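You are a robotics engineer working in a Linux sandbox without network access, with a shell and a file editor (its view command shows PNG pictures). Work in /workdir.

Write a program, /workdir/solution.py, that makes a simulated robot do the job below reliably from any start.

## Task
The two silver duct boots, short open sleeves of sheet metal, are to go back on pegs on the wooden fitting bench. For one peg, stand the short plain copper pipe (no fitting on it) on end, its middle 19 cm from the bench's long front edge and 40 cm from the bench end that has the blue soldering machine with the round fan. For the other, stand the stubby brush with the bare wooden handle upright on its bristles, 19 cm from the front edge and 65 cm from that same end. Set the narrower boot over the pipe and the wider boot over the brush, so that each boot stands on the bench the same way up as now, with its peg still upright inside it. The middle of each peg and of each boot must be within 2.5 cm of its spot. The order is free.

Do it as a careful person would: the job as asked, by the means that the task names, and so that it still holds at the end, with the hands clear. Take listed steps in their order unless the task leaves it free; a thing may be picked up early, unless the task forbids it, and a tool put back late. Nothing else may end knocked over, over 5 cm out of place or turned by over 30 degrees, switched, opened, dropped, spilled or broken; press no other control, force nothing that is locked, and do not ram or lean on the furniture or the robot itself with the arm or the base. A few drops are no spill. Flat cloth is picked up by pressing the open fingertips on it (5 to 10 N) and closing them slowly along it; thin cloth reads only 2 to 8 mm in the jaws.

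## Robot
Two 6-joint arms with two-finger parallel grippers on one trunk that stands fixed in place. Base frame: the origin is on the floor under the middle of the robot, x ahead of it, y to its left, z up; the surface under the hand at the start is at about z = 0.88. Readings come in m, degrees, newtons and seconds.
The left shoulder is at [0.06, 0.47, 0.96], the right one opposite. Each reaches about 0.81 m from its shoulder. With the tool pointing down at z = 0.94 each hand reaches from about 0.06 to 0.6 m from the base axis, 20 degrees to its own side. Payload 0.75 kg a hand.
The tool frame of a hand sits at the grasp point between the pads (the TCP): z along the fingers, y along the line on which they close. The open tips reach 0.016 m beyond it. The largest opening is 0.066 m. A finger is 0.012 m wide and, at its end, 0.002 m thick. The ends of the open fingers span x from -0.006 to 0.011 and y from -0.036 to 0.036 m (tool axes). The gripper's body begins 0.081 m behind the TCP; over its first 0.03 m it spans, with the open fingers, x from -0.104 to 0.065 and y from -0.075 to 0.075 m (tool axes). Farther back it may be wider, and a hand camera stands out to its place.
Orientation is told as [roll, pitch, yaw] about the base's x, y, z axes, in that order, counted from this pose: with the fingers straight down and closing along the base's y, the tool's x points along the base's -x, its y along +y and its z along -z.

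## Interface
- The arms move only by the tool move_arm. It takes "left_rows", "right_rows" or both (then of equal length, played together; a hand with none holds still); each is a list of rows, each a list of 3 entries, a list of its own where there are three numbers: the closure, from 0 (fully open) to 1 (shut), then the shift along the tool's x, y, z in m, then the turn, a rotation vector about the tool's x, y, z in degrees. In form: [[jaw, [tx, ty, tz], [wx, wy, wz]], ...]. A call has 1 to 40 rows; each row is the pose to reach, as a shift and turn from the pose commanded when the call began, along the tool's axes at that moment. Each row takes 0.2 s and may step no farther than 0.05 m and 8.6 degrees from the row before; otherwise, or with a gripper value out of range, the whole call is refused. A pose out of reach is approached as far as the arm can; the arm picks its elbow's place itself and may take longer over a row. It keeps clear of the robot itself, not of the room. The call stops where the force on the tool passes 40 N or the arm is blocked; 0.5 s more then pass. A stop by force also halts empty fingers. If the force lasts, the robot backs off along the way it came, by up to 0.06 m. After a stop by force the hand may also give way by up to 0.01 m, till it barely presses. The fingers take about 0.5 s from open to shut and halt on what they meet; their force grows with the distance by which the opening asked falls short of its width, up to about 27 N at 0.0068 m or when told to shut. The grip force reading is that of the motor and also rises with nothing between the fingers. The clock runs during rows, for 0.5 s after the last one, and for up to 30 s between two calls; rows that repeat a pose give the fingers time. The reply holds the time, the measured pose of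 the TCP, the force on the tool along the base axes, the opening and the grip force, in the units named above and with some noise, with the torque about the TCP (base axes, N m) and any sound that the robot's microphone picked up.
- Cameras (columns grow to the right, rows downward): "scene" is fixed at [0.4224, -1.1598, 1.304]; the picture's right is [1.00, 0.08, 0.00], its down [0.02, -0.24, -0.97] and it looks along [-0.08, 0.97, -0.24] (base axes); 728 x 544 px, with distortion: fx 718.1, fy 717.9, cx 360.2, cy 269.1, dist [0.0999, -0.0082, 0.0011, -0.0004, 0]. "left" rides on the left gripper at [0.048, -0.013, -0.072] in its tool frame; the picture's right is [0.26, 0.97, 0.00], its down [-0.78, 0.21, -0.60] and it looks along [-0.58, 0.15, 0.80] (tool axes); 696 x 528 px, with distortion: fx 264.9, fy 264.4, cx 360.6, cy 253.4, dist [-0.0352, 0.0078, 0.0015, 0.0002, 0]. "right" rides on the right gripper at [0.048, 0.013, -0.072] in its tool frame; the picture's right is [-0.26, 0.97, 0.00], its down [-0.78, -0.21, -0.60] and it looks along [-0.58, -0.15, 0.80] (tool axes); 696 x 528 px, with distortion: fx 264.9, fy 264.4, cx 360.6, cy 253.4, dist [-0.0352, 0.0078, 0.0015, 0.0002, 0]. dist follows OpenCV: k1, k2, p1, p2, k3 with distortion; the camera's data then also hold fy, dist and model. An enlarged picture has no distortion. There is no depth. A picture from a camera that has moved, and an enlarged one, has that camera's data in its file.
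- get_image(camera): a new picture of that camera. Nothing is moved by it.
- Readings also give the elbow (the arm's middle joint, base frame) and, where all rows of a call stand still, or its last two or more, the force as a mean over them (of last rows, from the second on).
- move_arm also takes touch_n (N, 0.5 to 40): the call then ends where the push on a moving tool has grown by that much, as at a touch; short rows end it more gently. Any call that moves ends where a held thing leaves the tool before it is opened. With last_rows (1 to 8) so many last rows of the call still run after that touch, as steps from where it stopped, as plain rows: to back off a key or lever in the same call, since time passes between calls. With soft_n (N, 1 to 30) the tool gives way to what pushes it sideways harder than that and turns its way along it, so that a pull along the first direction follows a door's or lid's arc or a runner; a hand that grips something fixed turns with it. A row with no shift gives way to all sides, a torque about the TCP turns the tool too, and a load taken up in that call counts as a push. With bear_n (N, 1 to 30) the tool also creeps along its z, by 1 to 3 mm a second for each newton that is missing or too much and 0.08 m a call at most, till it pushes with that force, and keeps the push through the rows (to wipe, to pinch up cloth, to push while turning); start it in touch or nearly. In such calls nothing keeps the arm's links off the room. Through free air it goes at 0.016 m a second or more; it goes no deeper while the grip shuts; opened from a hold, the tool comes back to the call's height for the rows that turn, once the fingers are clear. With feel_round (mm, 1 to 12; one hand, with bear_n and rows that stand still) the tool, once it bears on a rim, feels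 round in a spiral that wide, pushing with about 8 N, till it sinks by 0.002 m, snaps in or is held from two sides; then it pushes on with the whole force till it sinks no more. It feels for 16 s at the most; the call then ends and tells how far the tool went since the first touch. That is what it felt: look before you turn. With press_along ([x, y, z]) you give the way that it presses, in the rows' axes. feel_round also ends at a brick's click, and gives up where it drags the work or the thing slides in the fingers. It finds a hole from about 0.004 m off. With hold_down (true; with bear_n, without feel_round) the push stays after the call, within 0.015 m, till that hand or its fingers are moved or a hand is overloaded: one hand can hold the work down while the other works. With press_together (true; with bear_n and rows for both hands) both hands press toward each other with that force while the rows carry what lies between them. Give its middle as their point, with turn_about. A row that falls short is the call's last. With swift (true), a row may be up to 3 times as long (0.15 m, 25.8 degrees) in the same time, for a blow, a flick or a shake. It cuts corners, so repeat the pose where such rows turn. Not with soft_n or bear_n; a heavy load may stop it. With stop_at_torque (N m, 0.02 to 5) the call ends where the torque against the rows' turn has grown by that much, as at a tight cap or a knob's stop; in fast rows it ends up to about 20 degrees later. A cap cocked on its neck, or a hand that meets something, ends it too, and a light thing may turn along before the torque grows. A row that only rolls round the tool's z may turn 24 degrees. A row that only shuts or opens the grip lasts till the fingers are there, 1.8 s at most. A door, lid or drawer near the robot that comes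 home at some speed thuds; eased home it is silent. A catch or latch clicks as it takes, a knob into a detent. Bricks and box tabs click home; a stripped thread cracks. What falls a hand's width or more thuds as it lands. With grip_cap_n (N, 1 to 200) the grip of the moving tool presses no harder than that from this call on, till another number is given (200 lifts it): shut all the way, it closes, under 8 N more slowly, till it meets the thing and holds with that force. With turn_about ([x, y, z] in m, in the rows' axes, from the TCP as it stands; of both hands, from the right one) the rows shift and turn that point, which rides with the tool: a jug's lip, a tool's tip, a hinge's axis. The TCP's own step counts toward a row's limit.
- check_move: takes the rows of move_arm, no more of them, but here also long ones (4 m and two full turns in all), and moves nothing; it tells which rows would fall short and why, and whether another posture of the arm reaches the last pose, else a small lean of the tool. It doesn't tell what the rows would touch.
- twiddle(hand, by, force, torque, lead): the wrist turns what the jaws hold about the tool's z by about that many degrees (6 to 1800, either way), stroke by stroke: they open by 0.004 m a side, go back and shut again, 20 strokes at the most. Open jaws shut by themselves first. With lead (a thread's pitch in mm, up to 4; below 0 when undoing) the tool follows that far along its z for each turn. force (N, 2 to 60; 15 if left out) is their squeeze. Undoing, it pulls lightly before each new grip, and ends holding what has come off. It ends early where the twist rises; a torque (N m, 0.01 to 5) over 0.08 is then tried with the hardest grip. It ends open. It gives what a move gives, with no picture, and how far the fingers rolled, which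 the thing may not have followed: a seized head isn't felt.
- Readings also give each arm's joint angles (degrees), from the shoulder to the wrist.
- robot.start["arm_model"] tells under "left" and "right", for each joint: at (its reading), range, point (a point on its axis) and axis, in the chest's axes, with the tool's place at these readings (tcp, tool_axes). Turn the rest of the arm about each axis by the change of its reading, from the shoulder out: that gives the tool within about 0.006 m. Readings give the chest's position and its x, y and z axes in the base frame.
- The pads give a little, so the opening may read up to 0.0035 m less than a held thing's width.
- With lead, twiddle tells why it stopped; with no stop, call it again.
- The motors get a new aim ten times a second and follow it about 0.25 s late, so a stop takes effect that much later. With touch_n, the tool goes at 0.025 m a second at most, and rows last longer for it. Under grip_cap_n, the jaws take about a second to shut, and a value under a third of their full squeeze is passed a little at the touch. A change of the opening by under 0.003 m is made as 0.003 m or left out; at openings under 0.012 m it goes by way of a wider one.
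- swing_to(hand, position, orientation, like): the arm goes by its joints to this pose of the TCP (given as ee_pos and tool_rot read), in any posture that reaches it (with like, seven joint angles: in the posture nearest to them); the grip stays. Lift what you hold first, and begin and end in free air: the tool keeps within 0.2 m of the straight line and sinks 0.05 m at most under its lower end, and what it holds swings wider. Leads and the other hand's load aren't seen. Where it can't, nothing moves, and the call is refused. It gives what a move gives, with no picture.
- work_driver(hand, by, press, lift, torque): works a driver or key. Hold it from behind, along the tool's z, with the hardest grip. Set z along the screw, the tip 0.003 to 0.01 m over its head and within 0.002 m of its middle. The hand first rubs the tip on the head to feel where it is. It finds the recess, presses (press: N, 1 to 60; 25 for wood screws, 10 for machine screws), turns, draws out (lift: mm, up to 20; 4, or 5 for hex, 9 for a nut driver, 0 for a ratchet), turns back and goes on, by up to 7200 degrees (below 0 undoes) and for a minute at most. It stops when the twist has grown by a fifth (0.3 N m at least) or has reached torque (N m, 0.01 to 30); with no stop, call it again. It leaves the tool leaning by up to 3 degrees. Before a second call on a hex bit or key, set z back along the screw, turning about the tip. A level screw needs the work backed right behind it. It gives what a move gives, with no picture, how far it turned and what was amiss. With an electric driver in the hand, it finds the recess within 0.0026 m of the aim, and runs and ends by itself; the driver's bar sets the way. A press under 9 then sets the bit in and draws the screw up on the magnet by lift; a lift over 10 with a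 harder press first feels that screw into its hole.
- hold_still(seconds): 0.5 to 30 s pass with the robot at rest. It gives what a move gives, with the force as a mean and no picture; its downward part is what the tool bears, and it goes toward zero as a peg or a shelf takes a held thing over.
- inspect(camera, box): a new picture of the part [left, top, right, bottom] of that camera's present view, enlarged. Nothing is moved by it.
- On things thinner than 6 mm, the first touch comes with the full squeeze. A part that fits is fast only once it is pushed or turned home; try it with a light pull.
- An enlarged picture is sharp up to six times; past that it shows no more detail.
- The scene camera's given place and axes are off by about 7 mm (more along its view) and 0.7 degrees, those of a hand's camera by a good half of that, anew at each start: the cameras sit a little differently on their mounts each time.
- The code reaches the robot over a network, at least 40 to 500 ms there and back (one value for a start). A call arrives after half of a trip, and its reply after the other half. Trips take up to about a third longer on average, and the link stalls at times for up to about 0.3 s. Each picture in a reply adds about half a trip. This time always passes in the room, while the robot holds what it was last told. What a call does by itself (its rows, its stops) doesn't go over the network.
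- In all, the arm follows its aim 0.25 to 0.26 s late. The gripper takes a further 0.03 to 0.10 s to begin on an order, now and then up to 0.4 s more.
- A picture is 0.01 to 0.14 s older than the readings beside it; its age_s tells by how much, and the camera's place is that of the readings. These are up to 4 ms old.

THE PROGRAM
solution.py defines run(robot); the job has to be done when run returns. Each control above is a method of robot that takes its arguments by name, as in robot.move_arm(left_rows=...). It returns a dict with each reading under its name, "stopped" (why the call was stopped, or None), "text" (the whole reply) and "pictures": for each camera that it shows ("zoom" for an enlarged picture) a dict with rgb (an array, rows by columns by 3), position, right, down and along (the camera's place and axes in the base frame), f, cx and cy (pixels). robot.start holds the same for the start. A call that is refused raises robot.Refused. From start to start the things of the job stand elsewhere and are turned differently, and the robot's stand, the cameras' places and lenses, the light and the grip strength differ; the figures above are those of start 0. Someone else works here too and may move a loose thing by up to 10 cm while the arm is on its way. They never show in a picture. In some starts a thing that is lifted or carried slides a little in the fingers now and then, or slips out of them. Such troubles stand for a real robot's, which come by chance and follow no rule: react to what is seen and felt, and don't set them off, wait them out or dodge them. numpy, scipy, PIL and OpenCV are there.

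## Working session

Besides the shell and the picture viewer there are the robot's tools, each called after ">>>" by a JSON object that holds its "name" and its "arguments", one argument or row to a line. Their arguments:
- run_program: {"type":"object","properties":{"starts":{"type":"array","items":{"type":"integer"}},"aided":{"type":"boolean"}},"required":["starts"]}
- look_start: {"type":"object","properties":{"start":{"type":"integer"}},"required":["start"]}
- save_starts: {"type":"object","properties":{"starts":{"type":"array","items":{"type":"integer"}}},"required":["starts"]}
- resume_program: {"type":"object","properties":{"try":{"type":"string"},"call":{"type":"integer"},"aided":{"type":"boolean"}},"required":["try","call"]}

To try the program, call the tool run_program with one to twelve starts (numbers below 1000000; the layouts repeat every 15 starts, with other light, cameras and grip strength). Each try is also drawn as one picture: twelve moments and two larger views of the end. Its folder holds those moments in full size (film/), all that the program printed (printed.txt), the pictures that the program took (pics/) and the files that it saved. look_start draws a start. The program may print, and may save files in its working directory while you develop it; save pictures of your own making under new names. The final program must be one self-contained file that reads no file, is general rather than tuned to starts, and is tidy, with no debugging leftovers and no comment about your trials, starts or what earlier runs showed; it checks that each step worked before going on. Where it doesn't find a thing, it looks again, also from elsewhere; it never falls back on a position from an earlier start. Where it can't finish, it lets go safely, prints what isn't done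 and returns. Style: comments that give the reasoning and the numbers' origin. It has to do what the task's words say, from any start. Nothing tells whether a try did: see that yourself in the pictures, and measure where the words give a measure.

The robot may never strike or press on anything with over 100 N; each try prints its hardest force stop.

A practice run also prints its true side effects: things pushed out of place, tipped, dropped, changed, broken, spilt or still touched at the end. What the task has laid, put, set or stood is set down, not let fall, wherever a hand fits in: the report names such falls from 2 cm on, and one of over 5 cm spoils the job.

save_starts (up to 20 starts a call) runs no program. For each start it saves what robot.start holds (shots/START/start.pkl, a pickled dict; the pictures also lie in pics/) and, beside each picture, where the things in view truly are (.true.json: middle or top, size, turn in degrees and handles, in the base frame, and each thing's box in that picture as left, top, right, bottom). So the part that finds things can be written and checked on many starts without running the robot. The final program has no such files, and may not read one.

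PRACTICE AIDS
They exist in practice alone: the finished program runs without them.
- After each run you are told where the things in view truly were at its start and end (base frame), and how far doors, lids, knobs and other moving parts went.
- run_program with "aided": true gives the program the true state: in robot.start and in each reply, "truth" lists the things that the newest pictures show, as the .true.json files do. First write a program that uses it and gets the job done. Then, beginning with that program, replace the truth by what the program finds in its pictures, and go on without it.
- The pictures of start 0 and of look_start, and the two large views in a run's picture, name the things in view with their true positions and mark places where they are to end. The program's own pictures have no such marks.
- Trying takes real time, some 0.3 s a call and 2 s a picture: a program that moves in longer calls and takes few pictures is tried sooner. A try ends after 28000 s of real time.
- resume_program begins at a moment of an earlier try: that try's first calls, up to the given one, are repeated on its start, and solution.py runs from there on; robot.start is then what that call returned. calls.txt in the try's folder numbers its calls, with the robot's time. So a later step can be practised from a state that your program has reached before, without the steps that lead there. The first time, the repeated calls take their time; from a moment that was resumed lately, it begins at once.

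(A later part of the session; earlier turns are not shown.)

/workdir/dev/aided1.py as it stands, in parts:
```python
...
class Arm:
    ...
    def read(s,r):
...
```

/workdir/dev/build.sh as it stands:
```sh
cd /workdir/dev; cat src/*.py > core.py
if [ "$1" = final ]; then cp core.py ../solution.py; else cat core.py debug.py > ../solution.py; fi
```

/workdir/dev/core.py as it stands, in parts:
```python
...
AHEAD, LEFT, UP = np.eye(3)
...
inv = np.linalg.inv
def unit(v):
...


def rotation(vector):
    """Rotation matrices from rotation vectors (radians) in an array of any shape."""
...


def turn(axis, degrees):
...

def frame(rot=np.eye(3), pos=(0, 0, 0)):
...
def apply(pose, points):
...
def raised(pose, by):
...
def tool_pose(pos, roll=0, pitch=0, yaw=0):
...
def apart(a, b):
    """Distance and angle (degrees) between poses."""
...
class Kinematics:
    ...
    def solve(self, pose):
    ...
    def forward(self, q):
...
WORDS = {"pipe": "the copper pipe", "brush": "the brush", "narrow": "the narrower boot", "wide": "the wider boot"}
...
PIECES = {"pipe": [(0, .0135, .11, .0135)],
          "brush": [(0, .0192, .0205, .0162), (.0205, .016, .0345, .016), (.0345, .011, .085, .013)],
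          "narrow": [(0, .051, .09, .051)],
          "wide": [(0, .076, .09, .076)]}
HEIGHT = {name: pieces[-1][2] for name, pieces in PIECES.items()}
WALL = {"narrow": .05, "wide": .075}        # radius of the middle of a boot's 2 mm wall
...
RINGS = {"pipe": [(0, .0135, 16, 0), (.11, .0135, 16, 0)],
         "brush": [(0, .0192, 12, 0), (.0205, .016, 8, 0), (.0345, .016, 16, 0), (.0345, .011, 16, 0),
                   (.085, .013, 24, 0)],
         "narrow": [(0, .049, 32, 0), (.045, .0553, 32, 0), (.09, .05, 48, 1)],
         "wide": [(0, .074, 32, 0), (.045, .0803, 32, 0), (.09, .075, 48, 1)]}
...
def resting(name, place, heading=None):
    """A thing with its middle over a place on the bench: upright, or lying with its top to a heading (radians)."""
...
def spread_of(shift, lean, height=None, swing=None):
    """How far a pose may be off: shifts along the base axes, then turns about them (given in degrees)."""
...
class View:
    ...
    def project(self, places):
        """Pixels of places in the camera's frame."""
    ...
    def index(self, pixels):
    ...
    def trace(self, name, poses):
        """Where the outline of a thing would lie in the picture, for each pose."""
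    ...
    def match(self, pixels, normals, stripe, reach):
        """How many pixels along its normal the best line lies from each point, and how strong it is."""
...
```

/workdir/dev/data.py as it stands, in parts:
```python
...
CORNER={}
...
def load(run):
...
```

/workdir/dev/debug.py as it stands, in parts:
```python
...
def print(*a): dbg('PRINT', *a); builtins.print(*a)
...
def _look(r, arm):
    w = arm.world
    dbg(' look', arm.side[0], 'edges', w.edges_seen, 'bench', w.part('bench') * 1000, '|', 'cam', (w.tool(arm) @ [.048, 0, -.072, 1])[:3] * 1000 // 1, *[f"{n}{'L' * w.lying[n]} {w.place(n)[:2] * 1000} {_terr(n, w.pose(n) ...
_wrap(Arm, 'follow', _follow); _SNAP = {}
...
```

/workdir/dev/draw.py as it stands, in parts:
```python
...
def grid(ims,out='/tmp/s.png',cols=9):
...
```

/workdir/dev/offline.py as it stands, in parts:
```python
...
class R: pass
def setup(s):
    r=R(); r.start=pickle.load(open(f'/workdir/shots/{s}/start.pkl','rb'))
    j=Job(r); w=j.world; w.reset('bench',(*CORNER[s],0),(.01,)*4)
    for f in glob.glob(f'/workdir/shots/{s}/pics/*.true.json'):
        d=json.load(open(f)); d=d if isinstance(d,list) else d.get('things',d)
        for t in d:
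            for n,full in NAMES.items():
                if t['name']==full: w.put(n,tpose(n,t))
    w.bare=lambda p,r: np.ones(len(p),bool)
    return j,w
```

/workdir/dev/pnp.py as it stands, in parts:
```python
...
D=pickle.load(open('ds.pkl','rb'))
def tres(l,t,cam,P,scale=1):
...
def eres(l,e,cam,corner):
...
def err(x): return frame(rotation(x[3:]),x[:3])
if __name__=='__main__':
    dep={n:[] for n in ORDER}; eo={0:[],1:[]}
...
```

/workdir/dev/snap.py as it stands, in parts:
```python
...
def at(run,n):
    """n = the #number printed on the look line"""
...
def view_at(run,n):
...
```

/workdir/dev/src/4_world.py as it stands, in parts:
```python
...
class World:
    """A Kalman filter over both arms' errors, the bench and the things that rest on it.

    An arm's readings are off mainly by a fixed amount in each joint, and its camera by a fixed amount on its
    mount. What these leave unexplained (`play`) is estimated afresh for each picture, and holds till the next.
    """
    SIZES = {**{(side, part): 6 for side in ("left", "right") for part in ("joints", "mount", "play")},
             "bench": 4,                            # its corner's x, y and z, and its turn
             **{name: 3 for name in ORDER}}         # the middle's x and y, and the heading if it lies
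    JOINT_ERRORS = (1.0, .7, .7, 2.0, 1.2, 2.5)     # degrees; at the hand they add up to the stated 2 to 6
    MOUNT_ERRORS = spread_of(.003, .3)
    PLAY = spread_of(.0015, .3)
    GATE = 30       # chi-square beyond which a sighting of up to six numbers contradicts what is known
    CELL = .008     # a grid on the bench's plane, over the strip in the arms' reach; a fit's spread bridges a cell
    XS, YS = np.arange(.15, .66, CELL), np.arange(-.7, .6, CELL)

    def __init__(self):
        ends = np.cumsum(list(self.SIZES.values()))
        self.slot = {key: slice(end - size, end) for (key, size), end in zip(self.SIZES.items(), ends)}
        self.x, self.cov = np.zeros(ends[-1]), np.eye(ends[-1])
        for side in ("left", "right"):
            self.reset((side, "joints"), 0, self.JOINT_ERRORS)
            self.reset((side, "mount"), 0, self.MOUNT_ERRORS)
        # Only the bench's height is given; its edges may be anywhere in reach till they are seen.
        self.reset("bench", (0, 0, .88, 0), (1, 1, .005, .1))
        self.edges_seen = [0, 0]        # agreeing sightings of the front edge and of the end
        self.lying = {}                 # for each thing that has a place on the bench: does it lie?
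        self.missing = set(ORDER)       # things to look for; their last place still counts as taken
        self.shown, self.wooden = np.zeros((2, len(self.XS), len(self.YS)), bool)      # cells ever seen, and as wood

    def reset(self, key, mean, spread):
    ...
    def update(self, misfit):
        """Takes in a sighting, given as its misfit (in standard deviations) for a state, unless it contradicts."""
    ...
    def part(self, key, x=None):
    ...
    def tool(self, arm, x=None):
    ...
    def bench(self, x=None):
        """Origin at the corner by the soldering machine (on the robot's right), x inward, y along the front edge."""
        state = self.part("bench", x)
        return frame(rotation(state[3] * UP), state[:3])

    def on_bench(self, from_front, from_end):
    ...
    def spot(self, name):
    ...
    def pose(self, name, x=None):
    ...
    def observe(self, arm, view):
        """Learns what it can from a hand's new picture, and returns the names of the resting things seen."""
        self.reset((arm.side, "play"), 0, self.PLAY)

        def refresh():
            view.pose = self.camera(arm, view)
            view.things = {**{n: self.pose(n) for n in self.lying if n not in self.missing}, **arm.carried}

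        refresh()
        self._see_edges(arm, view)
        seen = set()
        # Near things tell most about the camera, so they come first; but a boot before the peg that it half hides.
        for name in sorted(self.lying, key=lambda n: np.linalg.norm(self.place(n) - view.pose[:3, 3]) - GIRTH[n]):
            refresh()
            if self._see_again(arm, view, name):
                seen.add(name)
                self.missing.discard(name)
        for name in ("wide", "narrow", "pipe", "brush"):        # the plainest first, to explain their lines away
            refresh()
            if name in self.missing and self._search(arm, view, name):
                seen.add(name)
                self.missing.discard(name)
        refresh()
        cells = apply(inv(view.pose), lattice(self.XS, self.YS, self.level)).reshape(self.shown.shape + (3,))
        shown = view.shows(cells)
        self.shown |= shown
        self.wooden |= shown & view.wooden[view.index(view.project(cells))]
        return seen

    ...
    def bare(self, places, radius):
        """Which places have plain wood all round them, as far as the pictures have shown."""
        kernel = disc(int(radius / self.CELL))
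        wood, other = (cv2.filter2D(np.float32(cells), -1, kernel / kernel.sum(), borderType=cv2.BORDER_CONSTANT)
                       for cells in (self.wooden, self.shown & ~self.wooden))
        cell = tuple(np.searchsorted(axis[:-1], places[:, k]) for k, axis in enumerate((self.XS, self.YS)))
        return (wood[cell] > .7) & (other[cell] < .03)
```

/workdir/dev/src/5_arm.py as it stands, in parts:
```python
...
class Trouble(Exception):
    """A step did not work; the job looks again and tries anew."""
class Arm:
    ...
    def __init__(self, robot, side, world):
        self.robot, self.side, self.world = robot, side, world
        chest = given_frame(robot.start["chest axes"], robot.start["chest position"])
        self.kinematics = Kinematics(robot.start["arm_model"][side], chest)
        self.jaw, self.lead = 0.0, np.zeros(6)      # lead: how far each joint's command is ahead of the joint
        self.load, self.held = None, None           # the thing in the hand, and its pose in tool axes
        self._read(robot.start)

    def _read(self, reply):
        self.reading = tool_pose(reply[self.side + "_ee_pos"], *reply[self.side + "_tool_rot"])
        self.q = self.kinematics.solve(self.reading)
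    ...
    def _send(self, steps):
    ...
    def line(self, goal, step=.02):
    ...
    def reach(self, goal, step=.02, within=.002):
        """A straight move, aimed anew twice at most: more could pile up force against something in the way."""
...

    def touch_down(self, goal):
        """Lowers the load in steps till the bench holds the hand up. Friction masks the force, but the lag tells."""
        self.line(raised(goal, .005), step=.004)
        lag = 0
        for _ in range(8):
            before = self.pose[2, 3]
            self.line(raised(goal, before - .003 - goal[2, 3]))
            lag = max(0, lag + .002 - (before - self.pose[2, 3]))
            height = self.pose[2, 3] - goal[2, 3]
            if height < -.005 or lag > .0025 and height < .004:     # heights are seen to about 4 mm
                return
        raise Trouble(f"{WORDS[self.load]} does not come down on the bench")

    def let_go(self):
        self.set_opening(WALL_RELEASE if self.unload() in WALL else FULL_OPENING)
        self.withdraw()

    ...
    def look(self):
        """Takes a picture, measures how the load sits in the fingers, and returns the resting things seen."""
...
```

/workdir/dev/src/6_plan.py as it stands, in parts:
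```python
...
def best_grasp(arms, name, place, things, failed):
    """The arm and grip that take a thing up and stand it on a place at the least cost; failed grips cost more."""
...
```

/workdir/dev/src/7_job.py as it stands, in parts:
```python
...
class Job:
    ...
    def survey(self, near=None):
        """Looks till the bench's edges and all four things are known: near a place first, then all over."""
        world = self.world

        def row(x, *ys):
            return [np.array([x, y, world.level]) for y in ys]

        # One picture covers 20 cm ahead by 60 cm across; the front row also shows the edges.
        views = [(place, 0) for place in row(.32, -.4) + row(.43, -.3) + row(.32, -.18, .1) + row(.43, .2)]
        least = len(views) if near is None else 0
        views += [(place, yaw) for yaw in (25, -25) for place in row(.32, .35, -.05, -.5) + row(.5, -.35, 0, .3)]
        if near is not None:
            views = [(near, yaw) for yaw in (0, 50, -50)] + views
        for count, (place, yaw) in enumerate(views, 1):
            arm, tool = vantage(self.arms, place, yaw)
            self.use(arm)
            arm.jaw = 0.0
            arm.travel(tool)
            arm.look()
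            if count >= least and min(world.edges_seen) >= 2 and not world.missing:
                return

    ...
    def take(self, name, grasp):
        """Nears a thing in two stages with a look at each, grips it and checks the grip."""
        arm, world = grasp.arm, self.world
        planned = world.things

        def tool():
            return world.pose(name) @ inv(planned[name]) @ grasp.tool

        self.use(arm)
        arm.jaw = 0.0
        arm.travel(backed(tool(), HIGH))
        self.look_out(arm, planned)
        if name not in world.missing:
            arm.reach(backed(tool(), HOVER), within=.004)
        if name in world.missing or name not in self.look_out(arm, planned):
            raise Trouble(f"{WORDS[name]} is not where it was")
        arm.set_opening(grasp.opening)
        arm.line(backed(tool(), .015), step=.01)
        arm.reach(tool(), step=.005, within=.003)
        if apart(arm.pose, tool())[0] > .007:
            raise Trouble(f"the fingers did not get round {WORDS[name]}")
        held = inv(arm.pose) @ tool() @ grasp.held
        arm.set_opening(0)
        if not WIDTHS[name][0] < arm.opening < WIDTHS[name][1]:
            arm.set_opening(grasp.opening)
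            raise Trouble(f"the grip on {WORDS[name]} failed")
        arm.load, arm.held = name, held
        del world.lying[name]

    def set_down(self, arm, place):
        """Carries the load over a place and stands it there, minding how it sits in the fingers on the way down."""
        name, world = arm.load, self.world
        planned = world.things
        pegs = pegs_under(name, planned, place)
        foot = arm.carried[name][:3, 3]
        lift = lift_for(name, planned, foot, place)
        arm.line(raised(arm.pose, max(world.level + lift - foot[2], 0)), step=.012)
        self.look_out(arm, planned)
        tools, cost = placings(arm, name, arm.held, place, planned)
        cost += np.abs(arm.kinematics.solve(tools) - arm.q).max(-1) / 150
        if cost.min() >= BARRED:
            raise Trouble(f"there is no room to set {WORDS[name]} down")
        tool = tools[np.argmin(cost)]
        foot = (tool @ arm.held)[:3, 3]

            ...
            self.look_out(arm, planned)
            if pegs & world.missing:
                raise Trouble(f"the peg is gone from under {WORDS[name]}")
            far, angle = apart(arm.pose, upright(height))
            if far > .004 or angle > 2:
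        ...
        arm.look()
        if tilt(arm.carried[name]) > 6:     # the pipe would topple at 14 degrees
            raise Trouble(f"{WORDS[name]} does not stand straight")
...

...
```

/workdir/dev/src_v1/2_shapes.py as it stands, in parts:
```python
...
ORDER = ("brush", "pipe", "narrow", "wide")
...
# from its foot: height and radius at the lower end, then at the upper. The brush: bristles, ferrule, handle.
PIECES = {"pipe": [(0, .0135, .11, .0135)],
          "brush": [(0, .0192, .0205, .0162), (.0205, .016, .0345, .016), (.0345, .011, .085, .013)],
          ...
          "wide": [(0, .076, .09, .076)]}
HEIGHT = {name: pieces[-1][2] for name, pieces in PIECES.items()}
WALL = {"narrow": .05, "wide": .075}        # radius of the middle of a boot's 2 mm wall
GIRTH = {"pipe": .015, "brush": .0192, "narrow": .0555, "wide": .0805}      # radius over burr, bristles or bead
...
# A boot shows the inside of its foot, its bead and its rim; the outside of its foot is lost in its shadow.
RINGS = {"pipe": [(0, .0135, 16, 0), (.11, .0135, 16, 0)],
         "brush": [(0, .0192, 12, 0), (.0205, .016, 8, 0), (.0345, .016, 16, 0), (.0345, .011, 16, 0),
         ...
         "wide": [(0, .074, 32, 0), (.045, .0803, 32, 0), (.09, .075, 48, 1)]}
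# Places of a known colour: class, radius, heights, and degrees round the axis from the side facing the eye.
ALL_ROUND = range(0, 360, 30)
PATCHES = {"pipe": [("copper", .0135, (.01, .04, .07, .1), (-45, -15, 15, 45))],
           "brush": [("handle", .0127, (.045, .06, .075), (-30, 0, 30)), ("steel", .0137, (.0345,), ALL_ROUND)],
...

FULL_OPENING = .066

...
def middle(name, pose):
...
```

```bash
cd /workdir/dev; cat > shape.py <<'E'
from pnp import *
import os
def calib():
    for s,d in D.items():
        d['J']={}
        for side in ('right','left'):
            L=[l for l in d['looks'] if l['side']==side]; K=d['kin'][side]
            def cam(x,i,l): return K.forward(l['q']+x[:6]*World.JOINT_ERRORS)@err(x[12+6*i:18+6*i]*World.PLAY*.5)@l['mount']@err(x[6:12]*World.MOUNT_ERRORS)
            def f(x):
                o=[x]
                for i,l in enumerate(L):
                    c=cam(x,i,l); o+=[tres(l,t,c,d['truth'][t[0]])[0] for t in l['things']]+[2*eres(l,e,c,d['corner']) for e in l['edges'] if e[0]==1 or l['pose'][0,3]>d['corner'][0]+.01]
                return np.concatenate(o)
            x=least_squares(f,np.zeros(12+6*len(L)),loss='soft_l1',f_scale=2,max_nfev=8).x; d['J'][side]=x[:6]*World.JOINT_ERRORS
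            for i,l in enumerate(L): l['cam']=cam(x,i,l)
            sg=1 if side=='left' else -1
            P=np.array([tool_pose(p,0,le,y*sg) for p,le,y in (((.33,.15*sg,1.06),0,0),((.4,.2*sg,.94),0,0),((.4,0,.94),-30,-45),((.4,.4*sg,.94),0,0))]); q=K.solve(P)
            print(s,side[0],*((K.forward(q+d['J'][side])-P)[:,:3,3]*1000).round())
    pickle.dump(D,open('ds.pkl','wb'))
if 'J' not in D[15]: calib()
rows={}
for s,d in D.items():
    run=f'009_start{s}'; ks=sorted(load(run)[2])
    for k,l in zip(ks,d['looks']):
        if not l['things']: continue
        j,w,a,v=view_at(run,k+1); v.pose=l['cam']; v.things=d['truth']
        for t in l['things']:
            n=t[0]; P=d['truth'][n]
            if n=='pipe' and P[:3,2]@t[1][:3,2]<0: P=P@frame(turn(AHEAD,180),UP*HEIGHT[n])
            tr=v.trace(n,P[None]); off,st=v.match(tr.pixels,tr.normals,tr.stripe,4); off,st=off[0],st[0]
            toc=inv(v.pose)@P; pts=apply(inv(toc),tr.places[0]); px=tr.pixels[0]
            dr=((v.project(apply(toc,pts+.001*unit(pts*[1,1,0])))-px)*tr.normals[0]).sum(1); dz=((v.project(apply(toc,pts+.001*UP))-px)*tr.normals[0]).sum(1)
            g=[f'ring{i} z{r[0]} r{r[1]}' for i,r in enumerate(RINGS[n]) for _ in range(r[2])]
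            for i,p in enumerate(PIECES[n]): g+=[f'flank{i}']*2*int((p[2]-p[0])/(.011 if n in WALL else .005))
            for i in np.nonzero(tr.shown[0]&(st>.25))[0]: rows.setdefault((n,g[i]),[]).append((dr[i],dz[i],off[i],st[i]))
for k,v in sorted(rows.items()):
    v=np.array(v); x=least_squares(lambda x:np.r_[(v[:,:2]@x-v[:,2])*v[:,3],x*.5],[0,0],loss='soft_l1',f_scale=.3).x
    print(k,len(v),'dr,dz mm',x.round(2),'rms px',np.median(np.abs(v[:,:2]@x-v[:,2])).round(2))
E
time python3 shape.py
```

```text
15 r [-1. -0.  0.] [-1.  0.  0.] [-1.  0. -0.] [-1.  0.  0.]
15 l [-1.  4. -4.] [-2.  5. -4.] [ 4.  8. -8.] [-4.  2. -3.]
18 r [0. 5. 4.] [1. 6. 3.] [-7. 11.  6.] [5. 3. 3.]
18 l [-3.  3. -1.] [-3.  3. -2.] [ 3.  7. -5.] [-4. -1. -1.]
20 r [ 1. -3. -2.] [-0. -4. -2.] [ 2. -4. -5.] [-1. -3. -1.]
20 l [ 1.  2. -2.] [ 0.  3. -2.] [ 1.  2. -4.] [-1.  2. -1.]
21 r [ 1. -3. -1.] [-0. -3. -1.] [-1. -1. -3.] [-1. -3. -0.]
21 l [-1.  0. -1.] [-1.  1. -1.] [ 0.  2. -1.] [-2. -1. -1.]
22 r [0. 1. 5.] [1. 3. 5.] [-4.  6.  7.] [3. 0. 4.]
22 l [ 3. -0.  0.] [ 2. -1. -0.] [-2. -5.  1.] [3. 2. 0.]
23 r [3. 0. 3.] [3. 1. 2.] [-5.  7.  5.] [ 4. -2.  2.]
23 l [-5. -2.  3.] [-4. -3.  3.] [-0.  2.  2.] [-2. -5.  2.]
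24 r [ 0.  1. -0.] [ 0.  2. -0.] [-5.  5. -0.] [ 1. -0. -0.]
24 l [-3. -1.  2.] [-2. -2.  2.] [1. 1. 2.] [-1. -3.  1.]
25 r [-4.  2.  3.] [-2.  2.  3.] [ 4. -4.  1.] [-1.  5.  3.]
25 l [ 1.  3. -2.] [-0.  4. -2.] [ 1.  3. -4.] [-2.  3. -2.]
28 r [-5.  6.  6.] [-2.  7.  6.] [-3.  5.  8.] [2. 7. 5.]
28 l [ 1.  2. -5.] [-1.  3. -5.] [ 1.  4. -7.] [-2.  2. -4.]
29 r [-0.  3. -1.] [ 0.  3. -1.] [-2.  4.  0.] [ 1.  2. -1.]
29 l [-1. -3.  2.] [-0. -4.  3.] [-1. -3.  4.] [ 2. -3.  2.]
('brush', 'flank0') 409 dr,dz mm [0.24 0.03] rms px 0.76
('brush', 'flank1') 195 dr,dz mm [-0.61  0.  ] rms px 0.6
('brush', 'flank2') 1179 dr,dz mm [-0.39  0.05] rms px 0.69
('brush', 'ring0 z0 r0.0192') 524 dr,dz mm [-0.14  0.73] rms px 0.55
('brush', 'ring1 z0.0205 r0.016') 188 dr,dz mm [-0.4   0.48] rms px 0.98
('brush', 'ring2 z0.0345 r0.016') 782 dr,dz mm [-0.39 -0.26] rms px 0.56
('brush', 'ring3 z0.0345 r0.011') 704 dr,dz mm [-0.39  0.67] rms px 0.77
('brush', 'ring4 z0.085 r0.013') 1577 dr,dz mm [-0.33  0.16] rms px 0.67
('narrow', 'flank0') 528 dr,dz mm [-0.15  0.  ] rms px 1.15
('narrow', 'ring0 z0 r0.049') 673 dr,dz mm [-0.54 -0.31] rms px 0.58
('narrow', 'ring1 z0.045 r0.0553') 1108 dr,dz mm [-1.14  0.26] rms px 0.51
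('narrow', 'ring2 z0.09 r0.05') 2847 dr,dz mm [-0.9   0.41] rms px 0.5
('pipe', 'flank0') 3928 dr,dz mm [-0.08  0.  ] rms px 0.43
('pipe', 'ring0 z0 r0.0135') 566 dr,dz mm [-1.62 -0.59] rms px 0.77
('pipe', 'ring1 z0.11 r0.0135') 615 dr,dz mm [0.24 1.19] rms px 0.75
('wide', 'flank0') 152 dr,dz mm [-0.25  0.  ] rms px 0.99
('wide', 'ring0 z0 r0.074') 584 dr,dz mm [-0.68  0.22] rms px 0.54
('wide', 'ring1 z0.045 r0.0803') 471 dr,dz mm [-0.92  0.37] rms px 0.52
('wide', 'ring2 z0.09 r0.075') 1386 dr,dz mm [-0.72  0.2 ] rms px 0.46
real	0m57.990s
user	1m2.298s
sys	0m3.777s
```

```bash
cd /workdir/dev; cat > ed.py <<'E'
def sub(f,a,b):
    s=open('/workdir/dev/src/'+f).read(); assert s.count(a)==1,(f,a,s.count(a)); open('/workdir/dev/src/'+f,'w').write(s.replace(a,b))
def between(f,a,b,new):
    s=open('/workdir/dev/src/'+f).read(); i=s.index(a); j=s.index(b,i) if b else len(s); open('/workdir/dev/src/'+f,'w').write(s[:i]+new+s[j:])
E
python3 - <<'E'
from ed import *
between('2_shapes.py','PIECES = {','HEIGHT =','''PIECES = {"pipe": [(0, .0134, .11, .0134)],
          "brush": [(0, .0193, .0208, .0163), (.0208, .0155, .0345, .0155), (.0345, .0106, .085, .0126)],
          "narrow": [(0, .0505, .09, .0505)],
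          "wide": [(0, .0755, .09, .0755)]}
''')
sub('2_shapes.py','WALL = {"narrow": .05, "wide": .075}        #','WALL = {"narrow": .0491, "wide": .0743}     #')
between('2_shapes.py','RINGS = {','# Places of','''RINGS = {"pipe": [(0, .0134, 16, 0), (.11, .0134, 16, 0)],
         "brush": [(.0005, .019, 12, 0), (.0208, .0156, 8, 0), (.0343, .0156, 16, 0), (.035, .0106, 16, 0),
                   (.085, .0126, 24, 0)],
         "narrow": [(0, .0484, 32, 0), (.045, .0542, 32, 0), (.09, .0491, 48, 1)],
         "wide": [(0, .0733, 32, 0), (.045, .0794, 32, 0), (.09, .0743, 48, 1)]}
''')
between('2_shapes.py','PATCHES = {','FULL_OPENING','''PATCHES = {"pipe": [("copper", .0134, (.01, .04, .07, .1), (-45, -15, 15, 45))],
           "brush": [("handle", .0123, (.045, .06, .075), (-30, 0, 30)), ("steel", .0133, (.0345,), ALL_ROUND)],
           "narrow": [("steel", .0491, (.09,), ALL_ROUND)],
           "wide": [("steel", .0743, (.09,), ALL_ROUND)]}

''')
E
sh build.sh; python3 ds.py >/dev/null; python3 pnp.py | grep depth
cat > filt.py <<'E'
from pnp import *
import sys
class A: pass
def lin(d,idx,play=1,tcp=.004,ew=1,depth=.015,zs=.005,J=None,mount=(.003,.3)):
    """batch MAP over chosen looks, no truth"""
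    L=[d['looks'][i] for i in idx]; names=[n for n in ORDER if any(t[0]==n for l in L for t in l['things'])]
    JE=np.array(J or World.JOINT_ERRORS); ME=spread_of(*mount); o={'right':0,'left':12}; nb=24; nt=28; npl=nt+3*len(names)
    def th(x,n):
        k=nt+3*names.index(n); T=d['truth'][n]; return frame(pos=np.r_[x[k:k+2]*.01,x[nb+2]*zs])@frame(pos=middle(n,T))@frame(rotation(x[k+2]*.1*UP))@frame(pos=-middle(n,T))@T
    def bench(x): return frame(rotation(x[nb+3]*.1*UP),d['corner']+x[nb:nb+3]*[.01,.01,zs])
    W=np.ones(npl+6*len(L)); W[nb:nb+2]=W[nt:npl]=.01
    q0={s:d['kin'][s].solve(tool_pose((.33,.15*(1 if s=='left' else -1),1.06))) for s in o}
    def f(x):
        r=[x*W]; B=bench(x)
        for s in o:
            K=d['kin'][s]; r.append((K.forward(q0[s]+x[o[s]:o[s]+6]*JE)-K.forward(q0[s]))[:3,3]/tcp)
        T={n:th(x,n) for n in names}
        for i,l in enumerate(L):
            k=o[l['side']]; c=d['kin'][l['side']].forward(l['q']+x[k:k+6]*JE)@err(x[npl+6*i:npl+6*i+6]*World.PLAY*play)@l['mount']@err(x[k+6:k+12]*ME)
            r+=[tres(l,t,c,T[t[0]])[0] for t in l['things']]
            r+=[ew*eres(l,e,inv(B)@c,np.zeros(3)) for e in l['edges'] if e[0]==1 or l['pose'][0,3]>d['corner'][0]-.016]
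        return np.concatenate(r)
    x=least_squares(f,np.zeros(len(W)),max_nfev=5).x; B=bench(x)
    e={n:(apply(inv(B),middle(n,th(x,n))[None])[0]-(middle(n,d['truth'][n])-d['corner']))[:2]*1000 for n in names}
    return np.r_[e.get('pipe',[np.nan]*2),e.get('brush',[np.nan]*2),e.get('wide',[np.nan]*2),x[nb+2]*zs*1000,x[nb+3]*100]
def ev(idx,**k):
    E=np.array([lin(d,idx,**k) for d in D.values()]); print(idx,k,'\n   rms',np.sqrt(np.nanmean(E**2,0)).round(1),'mean',np.nanmean(E,0).round(1),'max',np.nanmax(np.abs(E),0).round(),flush=True)
if __name__=='__main__':
    cur=[0,1,2,11,12]
    ev(cur,tcp=1); ev(cur); ev(cur,play=.4); ev(cur,play=.4,ew=2); ev(cur,play=.4,ew=2,zs=.002)
E
time python3 filt.py
```

```text
brush true/fit depth % [-1.57 -0.88 -0.03]
pipe true/fit depth % [-2.81  0.54  1.4 ]
narrow true/fit depth % [-0.77 -0.43  0.24]
wide true/fit depth % [-0.74 -0.3   0.1 ]
[0, 1, 2, 11, 12] {'tcp': 1} 
   rms [0.8 2.1 0.9 2.6 2.9 1.8 2.3 9.8] mean [-0.  -1.8 -0.2 -2.1 -0.6 -0.1 -0.3 -1.5] max [ 1.  4.  2.  6.  9.  4.  4. 15.]
[0, 1, 2, 11, 12] {} 
   rms [0.7 2.1 0.9 2.6 2.3 2.  2.4 6.9] mean [-0.  -1.9 -0.2 -2.2 -0.4 -0.3 -0.3 -0.1] max [ 1.  3.  2.  6.  7.  4.  4. 11.]
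[0, 1, 2, 11, 12] {'play': 0.4} 
   rms [0.8 2.5 0.9 3.  2.3 2.5 2.6 5.6] mean [-0.1 -2.3 -0.2 -2.8 -0.9 -1.2 -0.1  0.7] max [ 2.  4.  2.  6.  6.  5.  4. 10.]
[0, 1, 2, 11, 12] {'play': 0.4, 'ew': 2} 
   rms [0.7 2.3 0.8 2.8 2.6 2.5 2.6 5.6] mean [-0.1 -2.1 -0.3 -2.5 -0.9 -1.1 -0.1  0.5] max [ 1.  4.  2.  6.  8.  5.  4. 10.]
[0, 1, 2, 11, 12] {'play': 0.4, 'ew': 2, 'zs': 0.002} 
   rms [0.7 2.2 0.7 2.7 2.6 2.2 1.  5.7] mean [-0.1 -2.1 -0.3 -2.5 -0.9 -1.2 -0.1  0.5] max [ 1.  3.  2.  5.  8.  4.  2. 10.]
real	0m26.718s
user	0m46.394s
sys	0m0.073s
```

```bash
cd /workdir/dev
python3 - <<'E'
from ed import *
sub('4_world.py','''             "bench": 4,                            # its corner's x, y and z, and its turn''','''             "bench": 4,                            # its two edges' offsets from MID, its height and its turn''')
sub('4_world.py','''    PLAY = spread_of(.0015, .3)
''','''    PLAY = spread_of(.001, .2)
    MID = np.array([.35, -.2, 0])       # the bench turns about a point amid the work, which keeps its edges apart
''')
sub('4_world.py','''self.reset("bench", (0, 0, .88, 0), (1, 1, .005, .1))''','''self.reset("bench", (0, 0, .88, 0), (1, 1, .004, .1))''')
sub('4_world.py','''        return frame(rotation(state[3] * UP), state[:3])
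''','''        return frame(rotation(state[3] * UP), self.MID) @ frame(pos=state[:3])
''')
sub('5_arm.py','''        self._read(robot.start)
''','''        self._read(robot.start)
        # However the hand is turned by the joints' errors, its fingertips are stated to be only millimetres off.
        world.update(lambda x: (world.tool(self, x) - self.reading)[:3, 3] / .005)
''')
sub('4_world.py','''            self.reset((side, "mount"), 0, self.MOUNT_ERRORS)
''','''            self.reset((side, "mount"), 0, self.MOUNT_ERRORS)
            self.reset((side, "play"), 0, self.PLAY)
''')
s=open('debug.py').read()
s=s.replace("'bench', w.part('bench') * 1000,","'bench', np.r_[w.bench()[:3, 3], w.part('bench')[3]] * 1000,")
open('debug.py','w').write(s)
s=open('offline.py').read()
s=s.replace("w.reset('bench',(*CORNER[s],0),(.01,)*4)","w.reset('bench',(*(CORNER[s]-w.MID),0),(.01,)*4)")
open('offline.py','w').write(s)
E
sh build.sh; cat > replay.py <<'E'
"""dev: run the real filter over chosen recorded looks of the calibration survey"""
from snap import *
import sys
D=pickle.load(open('ds.pkl','rb'))
def replay(s,idx):
    run=f'009_start{s}'; start,LOG,SNAP=load(run); ks=sorted(SNAP); r=R(); r.start=start; j=Job(r); w=j.world; seen=[]
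    for i in idx:
        _,_,b,rep=at(run,ks[i]+1); a=[a for a in j.arms if a.side==b.side][0]; a.q,a.reading,a.opening=b.q,b.reading,b.opening
        r.get_image=lambda camera: rep; e0=list(w.edges_seen); got=a.look()
        seen.append(''.join(sorted(n[0] for n in got))+''.join('FE'[k] for k in (0,1) if w.edges_seen[k]>e0[k]) or '-')
    d=D[s]; e=[(apply(inv(w.bench()),middle(n,w.pose(n))[None])[0]-(middle(n,d['truth'][n])-d['corner']))[:2]*1000 if n in w.lying else np.full(2,np.nan) for n in ('pipe','brush','wide')]
    return np.r_[np.concatenate(e),(w.level-.88)*1000,w.part('bench')[3]*1000],seen,w
if __name__=='__main__':
    idx=eval(sys.argv[1]); E=[]
    for s in D:
        e,seen,w=replay(s,idx); E.append(e); print(s,e.round(),*seen,*w.missing,flush=True)
    E=np.array(E); print(idx,'rms',np.sqrt(np.nanmean(E**2,0)).round(1),'mean',np.nanmean(E,0).round(1))
E
export OMP_NUM_THREADS=1 OPENBLAS_NUM_THREADS=1; python3 replay.py 0,1,2,11,12 > /tmp/a.txt & python3 replay.py 2,5,6,13,15 > /tmp/b.txt; wait; cat /tmp/a.txt /tmp/b.txt
```

```text
15 [-1. -4. -2. -4. -6. -2.  3.  2.] pFE npE bnpFE bpw w
18 [ 0. -4. -0. -4. -5. -2.  2.  5.] npFE npE bpFE bpw w
20 [ 1. -1.  0. -1.  1.  2. -3.  2.] bnpFE bnpE bnpFE bpwF w
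21 [ -0.  -3.  -0.  -3.   1.  -1.  -1. -13.] pE E bnpE bpwF w
22 [-0. -3. -0. -3. -6. -1. -2.  1.] np npE bnpFE bw -
23 [ -0.  -4.  -1.  -8.   2.  -4.  -1. -10.] npE npE bnpFE bp bw
24 [ 1. -4.  0. -4.  3. -5.  1. -1.] bnpF npE bnpFE bpw w
25 [-1. -1. -1. -1. -1. -1. -2.  1.] np E bnpFE bpwF w
28 [ 1. -5.  1. -5.  0. -2.  0.  2.] npFE npE bpFE bpwF w
29 [-1. -3. -2. -3. -1. -4.  2.  7.] npE nE bnpFE bpwF w
(0, 1, 2, 11, 12) rms [0.6 3.3 0.9 4.  3.2 2.8 2.  6. ] mean [-0.1 -3.  -0.5 -3.5 -1.2 -2.  -0.2 -0.4]
15 [-1. -0. -1.  1.  0. -6.  1.  6.] bnpFE npFE bnpF bnp wF
18 [-1. -3. -0. -3. -0. -6.  0.  1.] bpFE bnpFE bnpF bnp wF
20 [ 0. -2.  0. -2. -1. -4. -3. -7.] bnpFE bnpFE bnpF bpF wF
21 [-0. -2. -0. -2.  1.  1. -2. -9.] bnpE nE bnpF bnp wF
22 [-1. -3. -0. -3. nan nan -2. -6.] bnFE nFE bF bpF F wide
23 [ -1.  -3.   0.  -2.  -2.   0.  -1. -11.] bnpFE npFE bnpF bp wF
24 [  0.  -3.   0.  -2.  -0.   3.   0. -11.] bnpFE bnpFE bnpF b wF
25 [-2. -1. -2. -1. -1. -2. -2. -9.] bnpFE nE bnpF bnpF wF
28 [-0. -3.  0. -1. -4. -1. -1. -1.] bpFE npFE bnpF bp wF
29 [-1.  0. -0.  1.  0. -1.  1.  2.] bnFE nFE bnpF bnpF wF
(2, 5, 6, 13, 15) rms [0.8 2.3 0.7 2.1 1.5 3.4 1.5 7.2] mean [-0.6 -2.  -0.3 -1.6 -0.7 -1.7 -0.7 -4.6]
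```

```bash
cd /workdir/dev; python3 - <<'E'
from ed import *
sub('4_world.py','''        self.shown, self.wooden = np.zeros((2, len(self.XS), len(self.YS)), bool)      # cells ever seen, and as wood
''','''        self.shown, self.wooden = np.zeros((2, len(self.XS), len(self.YS)))     # how often a cell was seen, and as wood
''')
sub('4_world.py','''        self.shown |= shown
        self.wooden |= shown & view.wooden[view.index(view.project(cells))]
''','''        self.shown += shown
        self.wooden += shown & view.wooden[view.index(view.project(cells))]
''')
between('5_arm.py','    def touch_down','    def let_go','''    def touch_down(self, goal):
        """Lowers the load in 3 mm steps till the bench holds the hand up. Friction masks the force; the lag tells."""
        self.line(raised(goal, .007), step=.004)
        aim, lead = self.reading[2, 3], self.lead
        while True:
            self._send(frame(pos=np.outer([-.0015, -.003], self.reading[2, :3])))
            aim -= .003
            lag, height = self.reading[2, 3] - aim, self.pose[2, 3] - goal[2, 3]
            self.lead = lead + self.kinematics.solve(raised(self.reading, -lag)) - self.q    # the next move takes it back
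            # A sticking joint lags by up to 5 mm too, so more is asked the higher the hand stops.
            if height < -.007 or lag > .005 + max(height, 0) / 2:
                break
        if height > .015:
            raise Trouble(f"{WORDS[self.load]} does not come down on the bench")

''')
sub('7_job.py','''        arm.line(raised(arm.pose, max(world.level + lift - foot[2], 0)), step=.012)''','''        arm.reach(raised(arm.pose, max(world.level + lift - foot[2], 0)), step=.012, within=.01)''')
sub('7_job.py','''        arm.reach(tool(), step=.005, within=.003)
        if apart(arm.pose, tool())[0] > .007:''','''        arm.reach(tool(), step=.005, within=.0045)
        if apart(arm.pose, tool())[0] > .009:''')
sub('7_job.py','> 6:     # the pipe','> 8:     # the pipe')
E
sh build.sh; cat > t_map.py <<'E'
from replay import *
ims=[]
for s in (23,24,15,28,22,20):
    e,seen,w=replay(s,(2,5,1,11,12)); print(s,e.round(),*seen,*w.missing)
    im=np.zeros(w.shown.shape+(3,),np.uint8); f=w.wooden/np.maximum(w.shown,1)
    im[...,1]=f*220; im[...,2]=230; im[w.shown==0]=0; im[f==1]=(120,200,230)
    ims.append(cv2.resize(im[::-1,::-1],None,fx=4,fy=4,interpolation=0))
grid(ims,cols=2)
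E
python3 t_map.py
```

```text
23 [  0.  -2.  -1.  -2.  -0.  -0.  -2. -10.] bnpFE npFE npE bp bw
24 [ 1. -3.  0. -4.  4. -4.  1.  3.] bnpFE bnpFE npE bpw w
15 [-0. -2. -1. -2. -4.  1.  3.  3.] bnpFE npFE npE bpw w
28 [ 1. -1.  2. -1.  1.  2. -0.  7.] bpFE npFE npE bpwF w
22 [  2.  -2.  -1.  -3. -11.  -2.  -2. -13.] bnFE nFE npE bw -
20 [ 1. -3. -1. -3.  1. -2. -3.  3.] bnpFE bnpFE bnpE bpwF w
```

View /tmp/s.png

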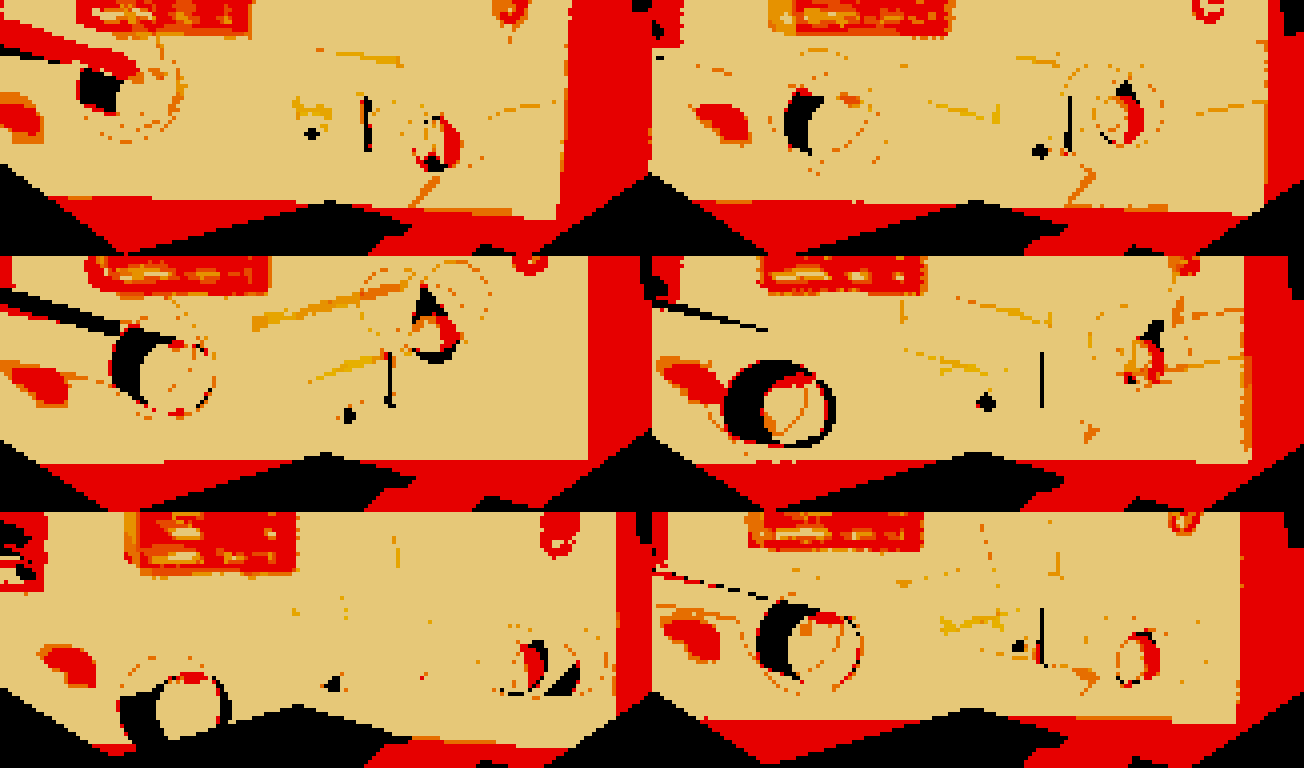

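```bash
cd /workdir/dev; python3 - <<'E'
from ed import *
sub('4_world.py','''        wood, other = (cv2.filter2D(np.float32(cells), -1, kernel / kernel.sum(), borderType=cv2.BORDER_CONSTANT)
                       for cells in (self.wooden, self.shown & ~self.wooden))''','''        mostly = self.wooden > self.shown / 2
        wood, other = (cv2.filter2D(np.float32(cells), -1, kernel / kernel.sum(), borderType=cv2.BORDER_CONSTANT)
                       for cells in (mostly, (self.shown > 0) & ~mostly))''')
sub('7_job.py','''        views = [(place, 0) for place in row(.32, -.4) + row(.43, -.3) + row(.32, -.18, .1) + row(.43, .2)]
''','''        places = row(.32, -.18) + row(.35, -.42) + row(.43, -.3) + row(.32, .1) + row(.43, .2)
        views = list(zip(places, (0, 60, 0, 0, 0)))     # a turned hand tells the wrist's errors from the rest
''')
E
sh build.sh; cat > t_lying.py <<'E'
from offline import *
j,w=setup(0)
for name in ('brush','pipe'):
  for c in (0,1):
    w.reset('bench',(*(CORNER[c]-w.MID),0),(.01,)*4); spot=w.spot(name)
    print(name,spot, 'direct cost / stand-in-place cost by heading 0,30..')
    for d in ((0,0),(-.1,0),(.08,0),(0,.1),(0,-.1),(-.08,-.15)):
        p=spot+[*d,0]; row=[]
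        for h in np.radians(np.arange(0,360 if name=='brush' else 180,30)):
            T={name:resting(name,p,np.array(h))}
            a=best_grasp(j.arms,name,spot,T,[]); row.append(f'{min(a.cost,99):3.0f}{a.arm.side[0]}')
        print(d,*row)
E
python3 t_lying.py
```

```text
brush [0.4 0.1 0.9] direct cost / stand-in-place cost by heading 0,30..
(0, 0)  99l  99l   1l   1l   1l   1l   1l   1l   4r   2r  99r  99l
(-0.1, 0)  99l   1l   1l   1l   2l   1l   1l   1l  99r   1r   1r  99l
(0.08, 0)  99l  99l  99l   1l   1l   1l   1l   3r   2r  99r  99r  99l
(0, 0.1)  99l   3l   1l   1l   1l   1l   1l   1l   1l  99l  99l  99l
(0, -0.1)  99r  99l  99l   1l   2l   1l   1r   1r   1r   1r   1r  99r
(-0.08, -0.15)  99r  99r   2l   1l  99l   1r   1r   1r   2r   1r   1r   1r
brush [0.4 0.1 0.9] direct cost / stand-in-place cost by heading 0,30..
(0, 0)  99l  99l   1l   1l   1l   1l   1l   1l  99r   1r   4r  99l
(-0.1, 0)   3l   1l   1l   1l  99l   1l   1l   1l   2r   1r   1r  99l
(0.08, 0)  99l  99l   2l   1l   1l   1l   1l   2l   3r   2r  99r  99l
(0, 0.1)  99l   1l   1l   1l   1l   1l   1l   1l   1l  99l  99l  99l
(0, -0.1)  99r  99r   1l   1l  99l   1l   1l   1r   2r   1r   1r  99r
(-0.08, -0.15)  99r  99r   1l   1l   2r   1r   1r   1r  99r   1r   1r   1r
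pipe [ 0.4 -0.2  0.9] direct cost / stand-in-place cost by heading 0,30..
(0, 0)   1r   2r   1r   1r   1r   1r
(-0.1, 0)   1r   1r   1r   1r   1r   1r
(0.08, 0)   1r  99r   1r   1r   2r   1r
(0, 0.1)   1r   1r   1r   1r   1r   1r
(0, -0.1)   1r   2r   1r   1r   1r   1r
(-0.08, -0.15)   1r   1r   1r   1r   1r   1r
pipe [ 0.4 -0.2  0.9] direct cost / stand-in-place cost by heading 0,30..
(0, 0)   1r   1r   1r   1r   1r   1r
(-0.1, 0)   1r   1r   1r   1r   1r   1r
(0.08, 0)   1r   3r   1r   1r   1r   1r
(0, 0.1)   1r   1r   1r   1r   1r   1r
(0, -0.1)   1r   1r   1r   1r   1r   1r
(-0.08, -0.15)   1r   1r   1r   1r   1r   1r
```

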